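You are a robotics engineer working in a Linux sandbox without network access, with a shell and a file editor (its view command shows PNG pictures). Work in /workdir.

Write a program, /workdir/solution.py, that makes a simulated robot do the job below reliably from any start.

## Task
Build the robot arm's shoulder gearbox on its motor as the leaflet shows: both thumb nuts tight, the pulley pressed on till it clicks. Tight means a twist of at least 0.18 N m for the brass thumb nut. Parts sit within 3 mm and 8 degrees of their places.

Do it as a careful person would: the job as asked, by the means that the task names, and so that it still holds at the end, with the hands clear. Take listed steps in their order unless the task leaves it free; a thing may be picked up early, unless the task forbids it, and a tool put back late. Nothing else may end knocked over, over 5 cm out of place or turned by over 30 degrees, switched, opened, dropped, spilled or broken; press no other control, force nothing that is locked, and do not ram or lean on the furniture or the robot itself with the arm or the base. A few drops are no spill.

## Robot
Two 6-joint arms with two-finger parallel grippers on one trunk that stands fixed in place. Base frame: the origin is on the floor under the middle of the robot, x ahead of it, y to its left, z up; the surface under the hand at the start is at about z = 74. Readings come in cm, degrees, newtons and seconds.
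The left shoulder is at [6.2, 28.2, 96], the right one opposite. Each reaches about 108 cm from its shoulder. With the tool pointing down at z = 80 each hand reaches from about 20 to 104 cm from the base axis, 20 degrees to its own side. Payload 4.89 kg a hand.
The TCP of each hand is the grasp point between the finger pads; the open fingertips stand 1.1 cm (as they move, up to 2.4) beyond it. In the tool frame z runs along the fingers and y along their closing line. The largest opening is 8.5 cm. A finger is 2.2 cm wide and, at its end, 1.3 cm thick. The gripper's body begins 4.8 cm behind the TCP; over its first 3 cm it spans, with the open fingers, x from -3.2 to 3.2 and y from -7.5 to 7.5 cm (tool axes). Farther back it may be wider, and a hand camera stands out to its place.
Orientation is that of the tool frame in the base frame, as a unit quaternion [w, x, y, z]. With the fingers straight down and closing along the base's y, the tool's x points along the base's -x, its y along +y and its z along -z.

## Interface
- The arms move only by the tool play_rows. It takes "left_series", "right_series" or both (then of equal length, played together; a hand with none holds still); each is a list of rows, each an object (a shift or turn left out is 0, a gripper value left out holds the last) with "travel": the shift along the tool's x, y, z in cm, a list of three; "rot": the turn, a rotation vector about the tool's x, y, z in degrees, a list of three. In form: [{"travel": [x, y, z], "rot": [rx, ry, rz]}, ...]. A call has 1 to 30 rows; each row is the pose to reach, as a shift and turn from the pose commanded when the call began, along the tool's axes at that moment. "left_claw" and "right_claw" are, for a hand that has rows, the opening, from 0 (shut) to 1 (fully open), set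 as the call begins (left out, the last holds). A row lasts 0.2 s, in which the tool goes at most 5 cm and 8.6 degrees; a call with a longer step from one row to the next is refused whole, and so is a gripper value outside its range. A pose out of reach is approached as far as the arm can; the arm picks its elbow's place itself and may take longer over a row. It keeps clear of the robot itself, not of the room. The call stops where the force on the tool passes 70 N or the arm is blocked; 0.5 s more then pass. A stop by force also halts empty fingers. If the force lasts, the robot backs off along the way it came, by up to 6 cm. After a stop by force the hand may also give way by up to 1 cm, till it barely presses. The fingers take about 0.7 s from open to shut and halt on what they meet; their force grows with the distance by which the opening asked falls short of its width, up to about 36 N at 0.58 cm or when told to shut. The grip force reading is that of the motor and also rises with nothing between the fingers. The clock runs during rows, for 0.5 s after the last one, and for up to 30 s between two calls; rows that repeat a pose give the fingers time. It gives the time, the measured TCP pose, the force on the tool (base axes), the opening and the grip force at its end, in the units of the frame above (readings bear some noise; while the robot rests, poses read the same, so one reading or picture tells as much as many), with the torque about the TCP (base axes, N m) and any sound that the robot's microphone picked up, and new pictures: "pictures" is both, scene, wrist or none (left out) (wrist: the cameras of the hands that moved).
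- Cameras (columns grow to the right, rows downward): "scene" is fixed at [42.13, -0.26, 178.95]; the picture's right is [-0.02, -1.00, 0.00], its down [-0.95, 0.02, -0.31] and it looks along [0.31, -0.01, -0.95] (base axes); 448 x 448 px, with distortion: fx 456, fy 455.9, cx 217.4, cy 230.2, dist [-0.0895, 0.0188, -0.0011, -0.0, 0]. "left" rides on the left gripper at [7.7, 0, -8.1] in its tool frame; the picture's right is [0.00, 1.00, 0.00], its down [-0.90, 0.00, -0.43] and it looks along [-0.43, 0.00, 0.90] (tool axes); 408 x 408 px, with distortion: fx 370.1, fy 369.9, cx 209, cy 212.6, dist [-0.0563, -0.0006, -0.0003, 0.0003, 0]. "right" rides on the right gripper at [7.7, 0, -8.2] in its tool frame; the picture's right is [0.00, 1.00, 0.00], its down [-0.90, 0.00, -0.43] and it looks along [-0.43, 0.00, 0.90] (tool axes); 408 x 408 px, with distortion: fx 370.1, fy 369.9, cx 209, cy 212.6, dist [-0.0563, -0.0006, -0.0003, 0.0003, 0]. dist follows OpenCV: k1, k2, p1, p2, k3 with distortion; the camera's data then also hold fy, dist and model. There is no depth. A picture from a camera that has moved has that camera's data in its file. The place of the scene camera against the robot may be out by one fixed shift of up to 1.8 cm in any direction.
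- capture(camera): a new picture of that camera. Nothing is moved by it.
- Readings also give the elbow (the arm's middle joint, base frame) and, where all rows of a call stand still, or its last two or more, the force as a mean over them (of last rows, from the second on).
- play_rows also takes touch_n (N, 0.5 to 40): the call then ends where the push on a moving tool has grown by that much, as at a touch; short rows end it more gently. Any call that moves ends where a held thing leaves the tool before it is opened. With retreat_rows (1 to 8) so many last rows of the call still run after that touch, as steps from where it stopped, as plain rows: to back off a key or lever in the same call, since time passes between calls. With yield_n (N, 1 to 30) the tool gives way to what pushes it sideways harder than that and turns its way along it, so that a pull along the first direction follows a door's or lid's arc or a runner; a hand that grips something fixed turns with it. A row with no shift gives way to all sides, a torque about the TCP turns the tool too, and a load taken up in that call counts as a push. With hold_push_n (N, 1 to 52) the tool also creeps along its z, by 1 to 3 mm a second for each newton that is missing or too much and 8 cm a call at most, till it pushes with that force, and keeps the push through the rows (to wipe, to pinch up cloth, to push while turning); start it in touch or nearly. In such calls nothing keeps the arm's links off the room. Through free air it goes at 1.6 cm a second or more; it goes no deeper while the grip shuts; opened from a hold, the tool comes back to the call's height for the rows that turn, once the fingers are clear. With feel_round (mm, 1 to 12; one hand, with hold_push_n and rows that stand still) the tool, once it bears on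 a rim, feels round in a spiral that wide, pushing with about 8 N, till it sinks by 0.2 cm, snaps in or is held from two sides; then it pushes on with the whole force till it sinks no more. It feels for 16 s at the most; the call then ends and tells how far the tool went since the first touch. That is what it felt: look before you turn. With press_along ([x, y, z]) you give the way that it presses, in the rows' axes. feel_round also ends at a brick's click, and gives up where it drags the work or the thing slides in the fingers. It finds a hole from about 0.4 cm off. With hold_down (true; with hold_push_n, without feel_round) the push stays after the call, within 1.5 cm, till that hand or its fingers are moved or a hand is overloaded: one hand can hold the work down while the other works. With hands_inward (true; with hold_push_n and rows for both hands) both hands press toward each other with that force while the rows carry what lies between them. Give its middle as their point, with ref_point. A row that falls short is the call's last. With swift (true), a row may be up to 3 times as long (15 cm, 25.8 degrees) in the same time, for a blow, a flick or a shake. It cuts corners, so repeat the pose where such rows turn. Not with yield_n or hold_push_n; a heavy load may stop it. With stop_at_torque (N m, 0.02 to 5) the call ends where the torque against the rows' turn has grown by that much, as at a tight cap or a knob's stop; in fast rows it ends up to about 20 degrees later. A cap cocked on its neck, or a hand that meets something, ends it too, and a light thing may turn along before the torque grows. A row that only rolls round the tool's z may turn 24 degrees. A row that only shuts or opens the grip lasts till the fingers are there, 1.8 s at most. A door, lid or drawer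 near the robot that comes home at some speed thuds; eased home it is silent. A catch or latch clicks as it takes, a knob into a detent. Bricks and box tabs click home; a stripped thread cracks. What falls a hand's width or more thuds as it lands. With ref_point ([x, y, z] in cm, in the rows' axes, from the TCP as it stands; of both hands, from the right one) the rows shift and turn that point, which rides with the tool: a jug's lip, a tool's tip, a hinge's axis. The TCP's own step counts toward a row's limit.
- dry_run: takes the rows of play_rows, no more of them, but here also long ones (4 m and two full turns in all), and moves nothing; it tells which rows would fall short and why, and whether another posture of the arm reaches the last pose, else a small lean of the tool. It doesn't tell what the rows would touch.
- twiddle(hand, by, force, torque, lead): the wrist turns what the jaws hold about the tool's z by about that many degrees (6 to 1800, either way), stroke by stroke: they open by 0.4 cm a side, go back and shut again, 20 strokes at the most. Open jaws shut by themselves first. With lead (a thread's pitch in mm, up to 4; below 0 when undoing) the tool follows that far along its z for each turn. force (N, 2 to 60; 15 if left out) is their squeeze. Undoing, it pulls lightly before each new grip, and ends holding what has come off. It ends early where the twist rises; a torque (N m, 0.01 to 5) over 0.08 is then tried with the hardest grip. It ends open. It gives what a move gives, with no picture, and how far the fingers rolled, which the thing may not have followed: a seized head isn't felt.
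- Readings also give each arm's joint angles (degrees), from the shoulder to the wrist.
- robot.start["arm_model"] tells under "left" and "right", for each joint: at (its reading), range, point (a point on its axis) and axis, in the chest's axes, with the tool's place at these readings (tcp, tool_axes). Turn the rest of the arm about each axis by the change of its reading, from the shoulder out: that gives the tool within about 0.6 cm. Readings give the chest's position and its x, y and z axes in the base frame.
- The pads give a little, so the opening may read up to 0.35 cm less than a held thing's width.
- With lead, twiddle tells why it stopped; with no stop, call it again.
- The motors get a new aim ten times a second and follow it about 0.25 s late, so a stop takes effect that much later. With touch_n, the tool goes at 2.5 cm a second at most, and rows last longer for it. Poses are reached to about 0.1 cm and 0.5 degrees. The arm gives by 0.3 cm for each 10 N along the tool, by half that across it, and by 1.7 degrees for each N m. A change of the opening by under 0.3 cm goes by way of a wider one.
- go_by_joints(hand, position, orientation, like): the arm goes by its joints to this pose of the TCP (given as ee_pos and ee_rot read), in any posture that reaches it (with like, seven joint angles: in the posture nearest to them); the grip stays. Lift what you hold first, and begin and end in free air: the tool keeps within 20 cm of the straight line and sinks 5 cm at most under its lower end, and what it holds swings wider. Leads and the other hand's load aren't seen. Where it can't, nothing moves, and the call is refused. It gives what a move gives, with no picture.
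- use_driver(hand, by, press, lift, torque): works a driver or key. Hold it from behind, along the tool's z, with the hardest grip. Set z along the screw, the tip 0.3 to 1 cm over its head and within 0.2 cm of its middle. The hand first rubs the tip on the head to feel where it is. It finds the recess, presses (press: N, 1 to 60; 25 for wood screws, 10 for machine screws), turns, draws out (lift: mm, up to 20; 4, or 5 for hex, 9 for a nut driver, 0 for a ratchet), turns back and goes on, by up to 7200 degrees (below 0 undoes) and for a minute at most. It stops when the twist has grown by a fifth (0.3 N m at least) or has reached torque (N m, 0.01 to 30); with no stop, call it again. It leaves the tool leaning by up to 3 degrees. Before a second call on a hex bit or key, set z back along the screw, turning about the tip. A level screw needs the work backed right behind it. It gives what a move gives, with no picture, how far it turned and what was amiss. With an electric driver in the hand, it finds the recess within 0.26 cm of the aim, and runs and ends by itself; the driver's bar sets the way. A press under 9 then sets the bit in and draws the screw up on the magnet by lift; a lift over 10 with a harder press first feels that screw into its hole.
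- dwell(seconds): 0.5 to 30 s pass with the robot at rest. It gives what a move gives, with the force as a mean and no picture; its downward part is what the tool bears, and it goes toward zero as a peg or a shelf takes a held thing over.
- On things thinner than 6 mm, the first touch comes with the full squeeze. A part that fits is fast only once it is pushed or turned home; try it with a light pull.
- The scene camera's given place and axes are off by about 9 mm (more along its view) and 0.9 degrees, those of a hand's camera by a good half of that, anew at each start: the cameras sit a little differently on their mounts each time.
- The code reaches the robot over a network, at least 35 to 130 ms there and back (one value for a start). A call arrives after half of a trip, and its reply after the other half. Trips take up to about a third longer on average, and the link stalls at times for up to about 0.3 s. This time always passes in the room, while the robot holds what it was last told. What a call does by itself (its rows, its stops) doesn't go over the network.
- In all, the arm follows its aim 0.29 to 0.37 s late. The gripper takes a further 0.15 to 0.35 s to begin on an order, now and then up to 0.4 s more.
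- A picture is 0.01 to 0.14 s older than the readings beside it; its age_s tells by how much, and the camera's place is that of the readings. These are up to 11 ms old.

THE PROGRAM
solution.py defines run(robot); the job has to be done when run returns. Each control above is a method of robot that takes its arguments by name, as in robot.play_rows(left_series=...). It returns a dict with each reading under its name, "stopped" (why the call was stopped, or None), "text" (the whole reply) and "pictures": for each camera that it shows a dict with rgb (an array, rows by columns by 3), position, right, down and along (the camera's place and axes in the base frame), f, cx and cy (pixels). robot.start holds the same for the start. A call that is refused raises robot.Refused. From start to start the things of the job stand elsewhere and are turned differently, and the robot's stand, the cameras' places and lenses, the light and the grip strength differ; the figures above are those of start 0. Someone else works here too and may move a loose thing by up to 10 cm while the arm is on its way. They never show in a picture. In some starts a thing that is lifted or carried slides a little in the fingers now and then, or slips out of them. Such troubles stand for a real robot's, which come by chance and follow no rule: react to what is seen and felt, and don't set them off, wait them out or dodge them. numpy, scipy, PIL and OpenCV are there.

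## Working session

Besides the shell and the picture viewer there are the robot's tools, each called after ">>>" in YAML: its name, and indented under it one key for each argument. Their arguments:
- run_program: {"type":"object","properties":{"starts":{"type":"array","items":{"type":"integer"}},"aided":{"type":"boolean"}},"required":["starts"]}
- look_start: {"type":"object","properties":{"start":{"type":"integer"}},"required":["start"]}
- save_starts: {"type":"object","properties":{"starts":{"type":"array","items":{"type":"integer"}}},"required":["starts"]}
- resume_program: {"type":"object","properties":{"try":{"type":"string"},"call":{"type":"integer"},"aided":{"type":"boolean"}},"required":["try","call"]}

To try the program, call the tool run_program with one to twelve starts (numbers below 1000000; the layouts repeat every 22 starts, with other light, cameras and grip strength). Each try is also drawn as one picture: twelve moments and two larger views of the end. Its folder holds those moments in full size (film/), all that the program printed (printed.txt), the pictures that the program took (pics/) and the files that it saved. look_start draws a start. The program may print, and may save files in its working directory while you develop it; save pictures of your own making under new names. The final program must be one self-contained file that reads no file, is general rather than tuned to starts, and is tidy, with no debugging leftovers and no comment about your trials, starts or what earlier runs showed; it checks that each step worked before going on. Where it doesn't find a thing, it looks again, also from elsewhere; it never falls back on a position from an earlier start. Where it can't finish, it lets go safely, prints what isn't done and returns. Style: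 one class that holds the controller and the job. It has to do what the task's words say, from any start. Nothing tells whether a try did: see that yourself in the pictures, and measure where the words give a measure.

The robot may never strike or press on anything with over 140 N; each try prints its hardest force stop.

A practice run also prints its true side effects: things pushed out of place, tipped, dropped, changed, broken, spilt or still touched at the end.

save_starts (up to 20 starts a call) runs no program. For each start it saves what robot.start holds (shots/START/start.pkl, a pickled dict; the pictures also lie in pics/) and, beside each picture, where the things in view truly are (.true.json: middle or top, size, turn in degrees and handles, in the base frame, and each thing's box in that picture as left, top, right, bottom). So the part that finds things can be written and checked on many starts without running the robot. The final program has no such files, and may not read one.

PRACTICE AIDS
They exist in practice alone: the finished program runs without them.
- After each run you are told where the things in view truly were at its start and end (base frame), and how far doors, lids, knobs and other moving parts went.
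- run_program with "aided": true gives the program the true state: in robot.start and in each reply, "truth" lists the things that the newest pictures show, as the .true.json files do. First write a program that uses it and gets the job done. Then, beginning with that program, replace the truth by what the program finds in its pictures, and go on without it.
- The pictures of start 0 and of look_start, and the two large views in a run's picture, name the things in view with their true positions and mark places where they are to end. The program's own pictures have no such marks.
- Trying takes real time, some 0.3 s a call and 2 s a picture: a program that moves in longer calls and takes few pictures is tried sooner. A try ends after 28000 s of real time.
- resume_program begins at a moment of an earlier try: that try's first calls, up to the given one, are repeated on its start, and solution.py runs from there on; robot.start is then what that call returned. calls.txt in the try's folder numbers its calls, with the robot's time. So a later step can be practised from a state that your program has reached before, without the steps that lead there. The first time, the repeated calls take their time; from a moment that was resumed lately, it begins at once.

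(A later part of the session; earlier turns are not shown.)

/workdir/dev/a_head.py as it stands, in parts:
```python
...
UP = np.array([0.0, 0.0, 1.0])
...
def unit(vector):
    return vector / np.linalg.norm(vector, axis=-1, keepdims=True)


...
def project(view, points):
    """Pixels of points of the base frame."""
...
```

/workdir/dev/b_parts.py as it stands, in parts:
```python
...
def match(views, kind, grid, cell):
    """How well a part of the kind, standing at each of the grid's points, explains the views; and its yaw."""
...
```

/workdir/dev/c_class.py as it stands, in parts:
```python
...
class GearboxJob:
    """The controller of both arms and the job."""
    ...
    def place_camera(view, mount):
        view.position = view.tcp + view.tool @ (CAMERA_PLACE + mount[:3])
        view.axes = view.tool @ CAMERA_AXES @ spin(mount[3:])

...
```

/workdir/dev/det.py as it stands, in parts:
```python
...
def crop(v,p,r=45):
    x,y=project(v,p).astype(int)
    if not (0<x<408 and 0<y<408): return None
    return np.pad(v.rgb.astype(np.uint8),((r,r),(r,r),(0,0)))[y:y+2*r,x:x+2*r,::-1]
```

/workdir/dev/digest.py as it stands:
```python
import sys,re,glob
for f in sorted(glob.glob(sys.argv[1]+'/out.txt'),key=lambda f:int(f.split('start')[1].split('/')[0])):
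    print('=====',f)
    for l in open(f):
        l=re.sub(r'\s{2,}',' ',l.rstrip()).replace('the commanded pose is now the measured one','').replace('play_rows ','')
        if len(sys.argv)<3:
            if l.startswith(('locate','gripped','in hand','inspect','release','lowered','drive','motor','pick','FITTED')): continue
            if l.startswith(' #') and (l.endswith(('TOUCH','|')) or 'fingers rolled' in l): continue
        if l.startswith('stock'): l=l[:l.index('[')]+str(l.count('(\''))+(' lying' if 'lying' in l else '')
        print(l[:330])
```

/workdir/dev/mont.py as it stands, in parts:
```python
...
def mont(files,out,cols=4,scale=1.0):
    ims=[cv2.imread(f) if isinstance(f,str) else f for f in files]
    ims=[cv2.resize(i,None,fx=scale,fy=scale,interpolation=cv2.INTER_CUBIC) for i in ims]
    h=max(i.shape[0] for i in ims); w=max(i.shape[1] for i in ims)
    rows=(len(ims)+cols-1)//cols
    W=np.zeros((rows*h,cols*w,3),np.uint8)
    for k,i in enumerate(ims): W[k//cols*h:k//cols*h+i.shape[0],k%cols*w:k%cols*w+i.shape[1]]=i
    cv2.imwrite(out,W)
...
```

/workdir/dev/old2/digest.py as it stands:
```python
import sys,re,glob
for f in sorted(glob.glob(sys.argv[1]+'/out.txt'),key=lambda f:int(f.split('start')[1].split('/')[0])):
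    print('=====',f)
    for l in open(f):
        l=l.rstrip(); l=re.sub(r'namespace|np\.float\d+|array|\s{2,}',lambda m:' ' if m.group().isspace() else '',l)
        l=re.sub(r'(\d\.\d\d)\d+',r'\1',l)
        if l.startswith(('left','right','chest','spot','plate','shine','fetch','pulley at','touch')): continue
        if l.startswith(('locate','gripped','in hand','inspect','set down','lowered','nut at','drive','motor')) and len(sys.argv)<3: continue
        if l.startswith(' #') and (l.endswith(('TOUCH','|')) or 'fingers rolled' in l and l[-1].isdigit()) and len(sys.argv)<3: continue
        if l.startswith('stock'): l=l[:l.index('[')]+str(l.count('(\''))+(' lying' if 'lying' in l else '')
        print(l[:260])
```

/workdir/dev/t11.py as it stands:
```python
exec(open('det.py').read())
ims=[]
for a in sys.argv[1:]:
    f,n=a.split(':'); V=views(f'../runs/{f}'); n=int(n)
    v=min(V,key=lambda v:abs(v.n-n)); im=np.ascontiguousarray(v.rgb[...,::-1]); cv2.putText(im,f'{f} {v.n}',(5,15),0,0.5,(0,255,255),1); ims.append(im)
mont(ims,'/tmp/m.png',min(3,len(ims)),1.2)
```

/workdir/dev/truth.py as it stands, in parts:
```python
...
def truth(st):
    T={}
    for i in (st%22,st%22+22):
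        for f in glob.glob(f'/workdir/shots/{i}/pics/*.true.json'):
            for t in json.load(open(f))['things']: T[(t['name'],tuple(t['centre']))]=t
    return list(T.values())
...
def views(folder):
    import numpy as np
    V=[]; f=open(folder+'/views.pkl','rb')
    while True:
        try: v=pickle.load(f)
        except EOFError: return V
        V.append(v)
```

```bash
cd /workdir/dev; python digest.py '../runs/022_start*' | cut -c1-200 | head -150; nproc; free -g
```

```text
===== ../runs/022_start4/out.txt
survey 79 0.0 set() 15 []
stock 79 set() 15
The gearbox is built: both nuts are tight and the pulley has clicked.
DONE 1288.3 595
===== ../runs/022_start5/out.txt
survey 80 0.0 {'pulley', 'pin'} 13 [('pulley', [61.8, -11.2], 0.57), ('lying pin', [76.1, -14.1], 0.47)]
stock 87 set() 16 lying
 #232 t=388.3 l {'hold_push_n': 12.0, 'feel_round': 2.0} pos=[79.63, 2.86, 84.22] F=[0.2, -0.1, 1.0] w=1.21 | the left tool went since the first touch: [-0.02, 0.03, -0.93] stopped in row 3 (left hand
 #433 t=703.4 l {} pos=[84.48, 6.51, 93.17] F=[-0.5, 0.7, -0.5] w=0.01 | heard: thud stopped in row 9 (left hand): the held thing left the tool; 
Trouble: the cover slipped out of the fingers.
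survey 462 0.0 {'pulley'} 4 [('pulley', [61.8, -11.2], 0.6), ('lying pin', [76.1, -14.1], 0.46), ('lying pin', [116.7, 48.6], 0.46)]
stock 465 set() 5
Trouble: the fingers met something beside the cover.
survey 504 0.0 {'pulley'} 4 [('pulley', [61.8, -11.2], 0.59)]
stock 507 set() 5
Trouble: the fingers met something beside the cover.
survey 546 0.0 {'pulley'} 4 [('pulley', [61.8, -11.2], 0.6)]
stock 549 set() 5
Trouble: the fingers met something beside the cover.
survey 588 0.0 {'pulley'} 4 [('pulley', [61.8, -11.2], 0.57), ('lying pin', [76.1, -14.1], 0.46)]
stock 591 set() 5
Trouble: the fingers met something beside the cover.
survey 630 0.0 {'pulley'} 4 [('pulley', [61.8, -11.2], 0.61)]
stock 633 set() 5
Trouble: the fingers met something beside the cover.
The gearbox is not finished, because the fingers met something beside the cover. Not fitted: 1 x bearing, 1 x cover, 2 x nut, 1 x pulley.
DONE 1140.9 647
===== ../runs/022_start8/out.txt
survey 80 0.0 {'pin'} 13 [('pin', [63.9, -26.1], 0.94)]
survey 104 5.0 {'pin'} 14 [('pin', [63.9, -26.1], 0.98), ('lying pin', [111.6, -47.2], 0.52), ('lying pin', [116.5, 43.7], 0.47)]
stock 109 set() 15
Trouble: the nut slid in the fingers.
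 #594 t=1284.2 r {'touch_n': 8.0} pos=[81.09, -4.98, 87.87] F=[0.2, -0.5, 5.7] w=4.2 | heard: snap
The gearbox is built: both nuts are tight and the pulley has clicked.
DONE 1298.2 602
===== ../runs/022_start10/out.txt
survey 79 0.0 set() 15 []
stock 79 set() 15
 #131 t=221.9 l {'hold_push_n': 12.0, 'feel_round': 2.0} pos=[85.79, 4.95, 82.66] F=[-0.5, 0.4, 0.8] w=5.06 | the left tool went since the first touch: [-0.2, 0.14, -1.29] stopped in row 3 (left hand)
 #378 t=579.0 r {} pos=[85.51, -0.96, 93.43] F=[-0.3, -0.2, 0.3] w=0.0 | heard: thud stopped in row 8 (right hand): the held thing left the tool; 
Trouble: the pin slipped out of the fingers.
survey 407 0.0 {'pin'} 6 [('lying pin', [88.8, -6.3], 0.98)]
stock 412 set() 7 lying
 #650 t=1344.4 l {'hold_push_n': 12.0, 'feel_round': 2.0} pos=[85.87, 5.0, 86.87] F=[-0.4, -0.3, 2.2] w=2.0 | the left tool went since the first touch: [-0.17, -0.02, -0.43] stopped in row 3 (left han
 #700 t=1428.4 l {'touch_n': 8.0} pos=[86.14, 5.01, 87.94] F=[-0.8, 0.5, 8.3] w=4.14 | heard: snap
The gearbox is built: both nuts are tight and the pulley has clicked.
DONE 1441.3 708
===== ../runs/022_start12/out.txt
survey 77 0.0 {'pin', 'rotor'} 13 [('lying pin', [75.3, -16.5], 0.82), ('rotor', [73.2, 33.2], 0.67), ('pin', [113.2, -42.7], 0.82), ('pin', [75.1, -42.3], 0.76)]
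stock 87 set() 15 lying
Trouble: the fingers missed the disc.
survey 157 0.0 {'pin', 'rotor'} 12 [('lying pin', [75.3, -16.5], 0.85), ('rotor', [73.2, 33.2], 0.67), ('pin', [96.3, -42.7], 0.77), ('pin', [74.1, -42.4], 0.76)]
stock 165 set() 14 lying
The gearbox is built: both nuts are tight and the pulley has clicked.
DONE 1465.6 776
===== ../runs/022_start13/out.txt
survey 79 0.0 {'nut'} 14 [('nut', [63.6, 7.1], 1.0)]
stock 84 set() 15
 #608 t=1319.3 r {'touch_n': 8.0} pos=[80.99, 0.0, 87.88] F=[-1.0, -1.4, 6.9] w=4.13 | heard: snap
The gearbox is built: both nuts are tight and the pulley has clicked.
DONE 1333.6 616
===== ../runs/022_start16/out.txt
survey 77 0.0 set() 15 [('pin', [85.6, -51.8], 0.77)]
stock 77 set() 15
 #90 t=162.9 l {} pos=[84.16, 11.85, 93.76] F=[0.2, 0.4, 0.6] w=0.01 | heard: thud stopped in row 10 (left hand): the held thing left the tool; 
Trouble: the bearing slipped out of the fingers.
survey 119 0.0 set() 15 [('pin', [85.4, -51.8], 0.77)]
stock 119 set() 15
 #318 t=522.9 l {} pos=[89.96, -6.6, 91.54] F=[1.2, 0.0, -0.4] w=0.0 | stopped in row 7 (left hand): the held thing left the tool; 
Trouble: the pin slipped out of the fingers.
survey 347 0.0 {'pin'} 8 [('lying pin', [91.3, -9.2], 0.96), ('pin', [85.7, -51.8], 0.78), ('lying pin', [81.1, -9.2], 0.45)]
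stock 350 set() 9 lying
Trouble: no pin is to be had.
survey 491 0.0 {'pin'} 6 [('lying pin', [91.3, -9.2], 0.97), ('pin', [85.4, -51.8], 0.78)]
stock 496 set() 7 lying
Trouble: no pin is to be had.
survey 525 0.0 {'pin'} 6 [('lying pin', [91.3, -9.2], 0.96), ('pin', [85.0, -51.9], 0.76)]
stock 530 set() 7 lying
Trouble: the fingers missed the cover.
survey 681 0.0 set() 5 [('pin', [86.3, -51.8], 0.77)]
stock 681 set() 5
 #763 t=1459.6 l {} pos=[97.9, 5.87, 90.84] F=[0.4, 0.7, -0.7] w=0.0 | stopped in row 8 (left hand): the held thing left the tool; 
Trouble: the nut slipped out of the fingers.
survey 786 0.0 set() 3 [('pin', [85.3, -51.8], 0.78), ('pin', [121.7, 26.8], 0.76)]
stock 786 set() 3
 #801 t=1536.5 l {} pos=[97.72, 6.13, 93.53] F=[-0.1, -0.7, 0.2] w=0.01 | heard: thud stopped in row 8 (left hand): the held thing left the tool; 
Trouble: the nut slipped out of the fingers.
survey 824 0.0 set() 3 [('pin', [85.4, -51.6], 0.8)]
stock 824 set() 3
 #956 t=1946.8 l {'touch_n': 8.0} pos=[86.0, 5.0, 87.97] F=[-0.8, 1.5, 7.2] w=4.16 | heard: snap
The gearbox is built: both nuts are tight and the pulley has clicked.
DONE 1960.7 964
===== ../runs/022_start21/out.txt
survey 79 0.0 set() 15 []
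stock 79 set() 15
Trouble: the pin slipped out of the fingers.
 #273 t=443.6 r {} pos=[94.97, -37.15, 80.97] F=[0.0, -0.8, 0.0] w=0.03 | stopped in row 3 (right hand): the held thing left the tool; 
Trouble: stopped in row 3 (right hand): the held thing left the tool; .
survey 302 0.0 {'pin'} 8 [('lying pin', [94.9, -38.5], 0.98), ('pin', [94.2, -37.5], 0.78), ('pin', [94.0, -39.6], 0.76)]
stock 307 set() 9 lying
Trouble: the fingers missed the rotor.
survey 486 0.0 set() 6 []
stock 486 set() 6
 #604 t=1158.3 r {} pos=[92.58, -15.12, 93.49] F=[0.3, -0.8, -0.6] w=2.45 | heard: thud
 #605 t=1159.5 r {} pos=[92.61, -15.06, 91.9] F=[-0.2, 1.0, 0.5] w=0.0 | stopped in row 3 (right hand): the held thing left the tool; 
Trouble: the nut slipped out of the fingers.
survey 628 0.0 set() 3 [('pin', [115.5, 25.5], 0.77)]
stock 628 set() 3
 #651 t=1251.7 r {'hold_push_n': 6.0, 'feel_round': 2.0} pos=[80.92, 0.7, 86.18] F=[0.7, -0.7, 1.3] w=2.68 | the right tool went since the first touch: [-0.17, -0.2, -1.3] stopped in row 3 (right hand
The gearbox is not finished, because the nut could not be tightened. Not fitted: 1 x bearing, 1 x nut, 1 x pulley.
DONE 1667.6 678
===== ../runs/022_start25/out.txt
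survey 79 0.0 {'nut', 'pin'} 13 [('nut', [63.6, -21.5], 0.9), ('pin', [61.9, 2.4], 0.9), ('pin', [78.7, -47.1], 0.78)]
stock 89 set() 15
 #214 t=346.9 l {} pos=[84.7, 14.4, 93.57] F=[0.2, 0.3, -0.2] w=0.02 | heard: thud stopped in row 9 (left hand): the held thing left the tool; 
Trouble: the pin slipped out of the fingers.
survey 243 0.0 {'nut', 'pin'} 9 [('lying pin', [91.9, 15.0], 0.96), ('nut', [63.6, -21.5], 0.91), ('pin', [61.9, 2.4], 0.9), ('pin', [79.6, -47.1], 0.78), ('pin', [90.7, 16.2], 0.77), ('pin', [91.3, 1
stock 258 set() 12 lying
Trouble: the pin slipped out of the fingers.
 #362 t=582.7 l {} pos=[89.36, -4.87, 80.99] F=[0.1, 0.1, 0.4] w=0.02 | stopped in row 2 (left hand): the held thing left the tool; 
Trouble: stopped in row 2 (left hand): the held thing left the tool; .
survey 391 0.0 {'nut', 'pin'} 6 [('lying pin', [88.2, -6.6], 0.98), ('lying pin', [91.9, 15.0], 0.96), ('nut', [63.6, -21.5], 0.9), ('pin', [79.0, -47.1], 0.78), ('pin', [90.7, 16.2], 0.77), ('pin', [
stock 404 set() 9 lying
Trouble: the fingers missed the lying pin.
survey 500 0.0 {'nut', 'pin'} 5 [('lying pin', [90.4, -0.8], 0.96), ('lying pin', [91.9, 15.0], 0.96), ('nut', [63.6, -21.3], 0.92), ('pin', [90.7, 16.2], 0.78), ('pin', [91.3, 14.2], 0.77), ('pin', [
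stock 509 set() 8 lying
survey 535 0.0 {'nut', 'pin'} 5 [('lying pin', [91.9, 15.0], 0.96), ('lying pin', [90.4, -0.6], 0.94), ('nut', [63.6, -21.5], 0.9), ('pin', [78.7, -47.1], 0.78), ('pin', [91.3, 14.2], 0.78), ('pin', [
stock 549 set() 8 lying
 #768 t=1445.0 l {} pos=[63.68, -21.37, 93.55] F=[-0.7, 0.0, 0.5] w=0.01 | stopped in row 8 (left hand): the held thing left the tool; 
Trouble: the nut slipped out of the fingers.
survey 791 0.0 set() 3 [('pin', [78.9, -47.1], 0.78)]
stock 791 set() 3
 #852 t=1787.8 l {'hold_push_n': 12.0, 'feel_round': 2.0} pos=[80.96, 10.01, 86.88] F=[1.7, -0.6, 0.2] w=1.9 | the left tool went since the first touch: [-0.14, 0.02, 0.0] stopped in row 3 (left hand)
 #856 t=1798.5 l {'hold_push_n': 12.0, 'feel_round': 3.0} pos=[81.11, 9.99, 86.87] F=[-2.0, 0.4, 1.2] w=1.9 | the left tool went since the first touch: [0.13, -0.01, 0.01] stopped in row 3 (left hand)
 #860 t=1807.8 l {'hold_push_n': 12.0, 'feel_round': 4.0} pos=[80.95, 10.03, 86.88] F=[0.9, -0.5, 1.2] w=1.9 | the left tool went since the first touch: [-0.11, 0.02, 0.01] stopped in row 3 (left hand
Trouble: the bearing did not go into its seat.
 #916 t=1893.6 r {} pos=[74.69, -4.24, 93.25] F=[-0.1, -0.9, -1.2] w=0.0 | heard: thud stopped in row 14 (right hand): the held thing left the tool; 
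Trouble: the pulley slipped out of the fingers.
survey 939 0.0 set() 1 [('pin', [79.0, -47.1], 0.78)]
stock 939 set() 1
The gearbox is built: both nuts are tight and the pulley has clicked.
DONE 2039.1 994
===== ../runs/022_start31/out.txt
survey 79 0.0 {'bearing', 'pin'} 10 [('bearing', [69.1, 26.3], 0.91), ('pin', [67.0, -1.5], 0.96), ('pin', [73.4, 2.1], 0.89), ('lying pin', [75.1, 2.4], 0.56), ('pin', [82.3, -42.3], 0.79), ('pin', [
survey 117 5.0 {'bearing', 'pin'} 11 [('pin', [67.1, -1.5], 0.9), ('pin', [73.4, 2.1], 0.89), ('bearing', [73.7, 34.2], 0.69), ('lying pin', [74.9, 2.7], 0.59), ('pin', [74.6, 1.5], 0.76), ('lying pin
stock 133 set() 15 lying
Trouble: the pin slipped out of the fingers.
 #236 t=405.3 l {} pos=[76.68, 11.93, 80.9] F=[-0.2, 0.9, -0.3] w=0.0 | stopped in row 2 (left hand): the held thing left the tool; 
Trouble: stopped in row 2 (left hand): the held thing left the tool; .
2
               total        used        free      shared  buff/cache   available
Mem:               3           0           3           0           0           3
Swap:              0           0           0
```

View /workdir/start0/pics/000_scene.png

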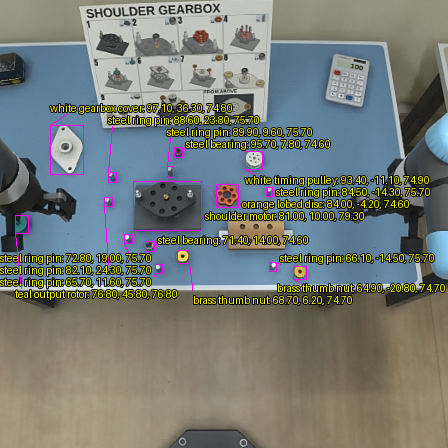

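```bash
cd /workdir/dev; tail -12 ../runs/022_start31/out.txt | cut -c1-260; grep -n "locate.*nut" ../runs/022_start21/out.txt; grep "locate.*cover" ../runs/022_start5/out.txt; cat mont.py; python t11.py 022_start5:470 022_start21:632 022_start31:270 022_start21:20 022_start21:26 022_start16:349
```

```text
stock 691 set() [('cover', [86.6, 44.3]), ('pulley', [72.1, -7.0]), ('rotor', [71.2, 16.5]), ('nut', [98.3, 20.7]), ('nut', [98.5, 9.5]), ('lying pin', [74.8, 16.3]), ('bearing', [73.7, 34.2])]
Trouble: no pin is to be had.
inspect 695 pin [83.51 13.01 79.39] [-1.21  0.08  0.  ] -0.0 0.0 0.22
inspect 697 pin [83.51 13.01 79.39] [-1.19 -0.68  0.  ] 0.0 0.0 0.19
inspect 699 pin [83.51 13.01 79.39] [-0.62  0.42  0.  ] -0.0 0.0 0.31
survey 720 0.0 {'bearing', 'pin'} 5 [('lying pin', [74.8, 16.2], 0.84), ('pin', [82.4, -42.3], 0.78), ('pin', [103.3, -42.6], 0.77), ('pin', [74.2, 17.3], 0.76)]
locate 725 lying pin [74.76 16.2  73.99] [ 0.04 -0.01  0.  ] 38.05 0.98 0.66
locate 729 bearing [73.75 34.24 73.99] [-0.01  0.02  0.  ] -0.0 0.98 1.0
stock 729 set() [('cover', [86.6, 44.3]), ('pulley', [72.1, -7.0]), ('rotor', [71.2, 16.5]), ('nut', [98.3, 20.7]), ('nut', [98.5, 9.5]), ('lying pin', [74.8, 16.2]), ('bearing', [73.7, 34.3])]
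Trouble: no pin is to be had.
The gearbox is not finished, because no pin is to be had. Not fitted: 1 x bearing, 1 x pin, 1 x rotor, 1 x cover, 2 x nut, 1 x pulley.
DONE 1291.9 733
139:locate 561 nut [ 85.94 -17.69  73.95] [ 0.06 -0.07  0.  ] 0.0 1.0 1.0
152:locate 593 nut [94.49 -4.79 73.95] [0.17 0.01 0.  ] 0.0 1.0 1.0
160:locate 633 nut [ 92.24 -11.54  73.95] [-0.02  0.05  0.  ] -0.0 1.0 1.0
locate 423 cover [91.2  19.2  73.97] [ 0.06 -0.03  0.  ] 60.36 1.0 0.95
locate 470 cover [87.9  12.9  73.97] [ 0.04 -0.12  0.  ] 89.68 0.91 0.51
locate 512 cover [87.9  12.9  73.97] [ 0.05 -0.14  0.  ] 89.74 0.9 0.47
locate 554 cover [87.9  12.9  73.97] [ 0.06 -0.12  0.  ] 89.93 0.89 0.41
locate 596 cover [88.05 12.9  73.97] [-0.03 -0.14  0.  ] 90.07 0.85 0.49
locate 638 cover [88.05 13.05 73.97] [-0.07 -0.22  0.  ] 90.35 0.85 0.46
import sys,cv2,numpy as np
def mont(files,out,cols=4,scale=1.0):
    ims=[cv2.imread(f) if isinstance(f,str) else f for f in files]
    ims=[cv2.resize(i,None,fx=scale,fy=scale,interpolation=cv2.INTER_CUBIC) for i in ims]
    h=max(i.shape[0] for i in ims); w=max(i.shape[1] for i in ims)
    rows=(len(ims)+cols-1)//cols
    W=np.zeros((rows*h,cols*w,3),np.uint8)
    for k,i in enumerate(ims): W[k//cols*h:k//cols*h+i.shape[0],k%cols*w:k%cols*w+i.shape[1]]=i
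    cv2.imwrite(out,W)
if __name__=='__main__':
    mont(sys.argv[4:],sys.argv[1],int(sys.argv[2]),float(sys.argv[3]))
```

View /tmp/m.png

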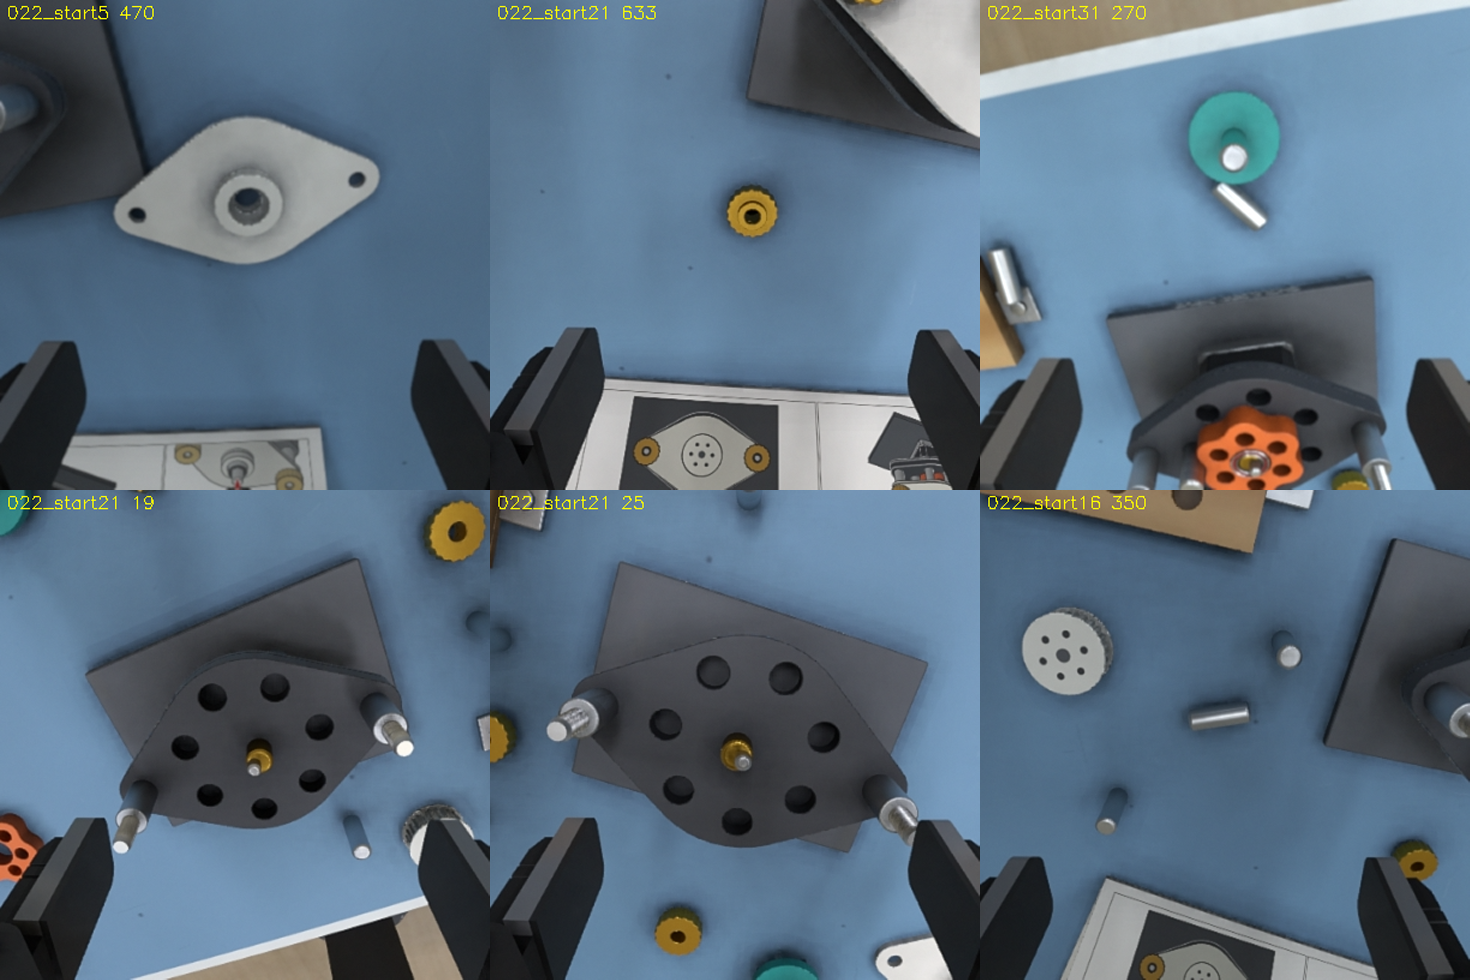

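```bash
cd /workdir/dev; head -5 ../runs/022_start21/calls.txt | cut -c1-300; grep -h "^lowered.* nut" ../runs/022_start*/out.txt | cut -c1-120; python - <<'E'
import glob,re,collections,numpy as np
D=collections.defaultdict(list)
for f in glob.glob('../runs/022_start*/out.txt'):
    for l in open(f):
        if l.startswith('locate'):
            kind=re.match(r'locate \d+ ([a-z ]+) \[',l).group(1); w=l.split(); D[kind].append((float(w[-2]),float(w[-1])))
for k,v in D.items():
    v=np.array(v); print(k,len(v),'score',np.sort(v[:,0])[:14],'share',np.sort(v[v[:,0]>0.9,1])[:10])
E
grep -h "drive pins" ../runs/022_start*/out.txt
```

```text
1 2.1 s play_rows
2 3.2 s play_rows
3 4.8 s play_rows
4 5.7 s play_rows
5 9.4 s play_rows
lowered 559 nut [-0.06 -0.03 -0.04] [-0.4  0.   4.7] [30.02 -0.16 -0.28]
lowered 614 nut [-0.02 -0.02 -0.05] [ 0.  -0.7 -0.1] [-9.75 -0.48 -0.19]
lowered 651 nut [-0.01 -0.   -0.04] [-0.6 -0.4  0.7] [-0.    0.11 -0.34]
lowered 705 nut [-0.04 -0.   -0.05] [ 0.6 -0.1  0.4] [-0.   -0.11  0.11]
lowered 468 nut [-0.02 -0.03 -0.05] [ 0.9  0.5 -0.3] [-39.99   0.43  -0.16]
lowered 523 nut [ 0.03  0.01 -0.02] [-0.2 -1.1  0.2] [29.91 -0.09  0.33]
lowered 738 nut [ 0.03  0.02 -0.02] [-1.   0.1  1.3] [-0.34 -0.23 -0.34]
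lowered 870 nut [-0.03  0.   -0.01] [-0.8  0.7 -0.3] [ 0.46 -0.23 -0.23]
lowered 579 nut [ 0.01 -0.03 -0.07] [ 1.  -0.2 -0.7] [-0.11 -0.34  0.11]
lowered 651 nut [-0.13 -0.1  -0.8 ] [ 0.7 -0.7  1.3] [30.49 -0.34  0.38]
lowered 745 nut [-0.02  0.01  0.14] [0.3 0.4 0.1] [-30.49  -0.11   0.03]
lowered 814 nut [-0.04 -0.02 -0.06] [0.6 1.  0.5] [-0.23  0.    0.11]
lowered 467 nut [-0.02 -0.   -0.01] [ 1.  -0.8 -0.2] [ 0.34  0.23 -0.34]
lowered 522 nut [ 0.06 -0.04 -0.06] [0.2 0.3 0.2] [-39.99   0.06   0.83]
lowered 473 nut [-0.05  0.01 -0.01] [-0.4  0.9  0.8] [ 0.23 -0.11 -0.23]
lowered 530 nut [ 0.04 -0.02 -0.03] [0.8 0.7 1. ] [39.99 -0.47 -0.05]
bearing 28 score [0.94 0.96 0.96 0.96 0.96 0.97 0.97 0.97 0.97 0.97 0.97 0.97 0.98 0.98] share [0.75 0.83 0.89 0.92 0.94 0.94 0.94 0.97 1.   1.  ]
disc 12 score [0.91 0.92 0.93 0.93 0.93 0.93 0.94 0.94 0.94 0.94 0.94 0.94] share [0.91 0.92 0.93 0.93 0.93 0.95 0.95 0.95 0.95 0.95]
pin 102 score [0.3  0.93 0.95 0.95 0.95 0.95 0.96 0.96 0.97 0.98 0.98 1.   1.   1.  ] share [0.81 0.84 0.88 0.91 0.91 0.91 0.91 0.91 0.94 0.94]
rotor 13 score [0.87 0.88 0.88 0.88 0.88 0.88 0.88 0.88 0.88 0.88 0.88 0.88 0.88] share []
cover 15 score [0.85 0.85 0.89 0.9  0.91 0.93 0.95 0.96 0.98 0.99 1.   1.   1.   1.  ] share [0.51 0.95 0.95 0.96 0.96 0.96 0.96 0.96 0.97 1.  ]
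nut 32 score [0.96 0.97 0.97 0.99 1.   1.   1.   1.   1.   1.   1.   1.   1.   1.  ] share [0.98 0.98 0.98 1.   1.   1.   1.   1.   1.   1.  ]
pulley 17 score [0.83 0.84 0.84 0.84 0.85 0.85 0.94 0.95 0.95 0.95 0.96 0.97 0.98 0.98] share [0.94 0.95 0.96 0.96 0.96 0.97 0.97 0.97 0.98 0.98]
lying pin 34 score [0.48 0.56 0.64 0.84 0.87 0.93 0.93 0.93 0.98 0.98 0.98 0.98 0.99 0.99] share [0.5  0.59 0.59 0.62 0.62 0.66 0.66 0.66 0.66 0.69]
drive pins 486 16.0 1.22
drive pins 579 21.25 1.16
drive pins 397 33.75 1.19
drive pins 623 47.75 1.17
drive pins 505 43.0 1.22
drive pins 674 16.5 1.23
drive pins 394 5.5 1.13
drive pins 401 21.75 1.16
drive pins 400 1.0 1.21
```

```bash
cd /workdir/dev; cat > t12.py <<'E'
exec(open('det.py').read())
T=truth(0)
for t in T: print(t['name'],t['centre'],t.get('size'))
ims=[]
for st in (4,21):
    V=views(f'../runs/022_start{st}')
    P=[v for v in V if v.state['parts']][0].state['parts']
    for kind in ('nut','pulley','rotor','bearing'):
        best=[]
        for v in V[:30]:
            v.rgb=v.rgb.astype(np.float32); GearboxJob.place_camera(v,V[-1].state['mount'][v.hand])
            for p in P:
                if p.kind==kind:
                    d=p.place-v.position; x,y=project(v,p.place+UP)
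                    if 25<x<383 and 25<y<290 and d@v.axes[:,2]>5: best.append((-unit(d)[2]+np.linalg.norm(d)/100,v,p))
        best.sort(key=lambda b:b[0])
        for b in best[:2]: ims.append(cv2.resize(np.ascontiguousarray(crop(b[1],b[2].place+UP*(2.5 if kind=='rotor' else 0.7),50 if kind=='rotor' else 36)),(280,280),interpolation=cv2.INTER_CUBIC))
    for v in V:
        if v.state['held'] and v.state['held'].kind=='rotor' and v.hand!=v.state['held'].hand:
            GearboxJob.place_camera(v,v.state['mount'][v.hand]); ims.append(cv2.resize(np.ascontiguousarray(crop(v,v.state['foot']+2*UP,80)),(280,280),interpolation=cv2.INTER_CUBIC)); break
mont(ims,'/tmp/m.png',5,1)
E
python t12.py
```

```text
steel bearing [95.7, 7.8, 74.6] [2.0, 2.0, 1.3]
steel bearing [71.4, 14.0, 74.6] [2.0, 2.0, 1.3]
orange lobed disc [84.0, -4.2, 74.6] [5.1, 5.6, 1.2]
steel ring pin [72.8, 19.0, 75.7] [1.2, 1.2, 3.4]
steel ring pin [84.5, -14.3, 75.7] [1.2, 1.2, 3.4]
steel ring pin [82.1, 24.3, 75.7] [1.2, 1.2, 3.4]
steel ring pin [89.9, 9.6, 75.7] [1.2, 1.2, 3.4]
steel ring pin [88.6, 23.8, 75.7] [1.2, 1.2, 3.4]
steel ring pin [66.1, -14.5, 75.7] [1.2, 1.2, 3.4]
steel ring pin [65.7, 11.6, 75.7] [1.2, 1.2, 3.4]
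teal output rotor [76.8, 45.8, 76.8] [4.4, 4.4, 5.5]
white gearbox cover [97.1, 36.3, 74.8] [14.0, 8.2, 1.6]
brass thumb nut [64.9, -20.8, 74.7] [2.8, 2.8, 1.4]
brass thumb nut [68.7, 6.2, 74.7] [2.8, 2.8, 1.4]
white timing pulley [93.4, -11.1, 74.9] [4.2, 4.2, 1.8]
shoulder motor [81.0, 10.0, 79.3] [16.0, 11.2, 10.7]
```

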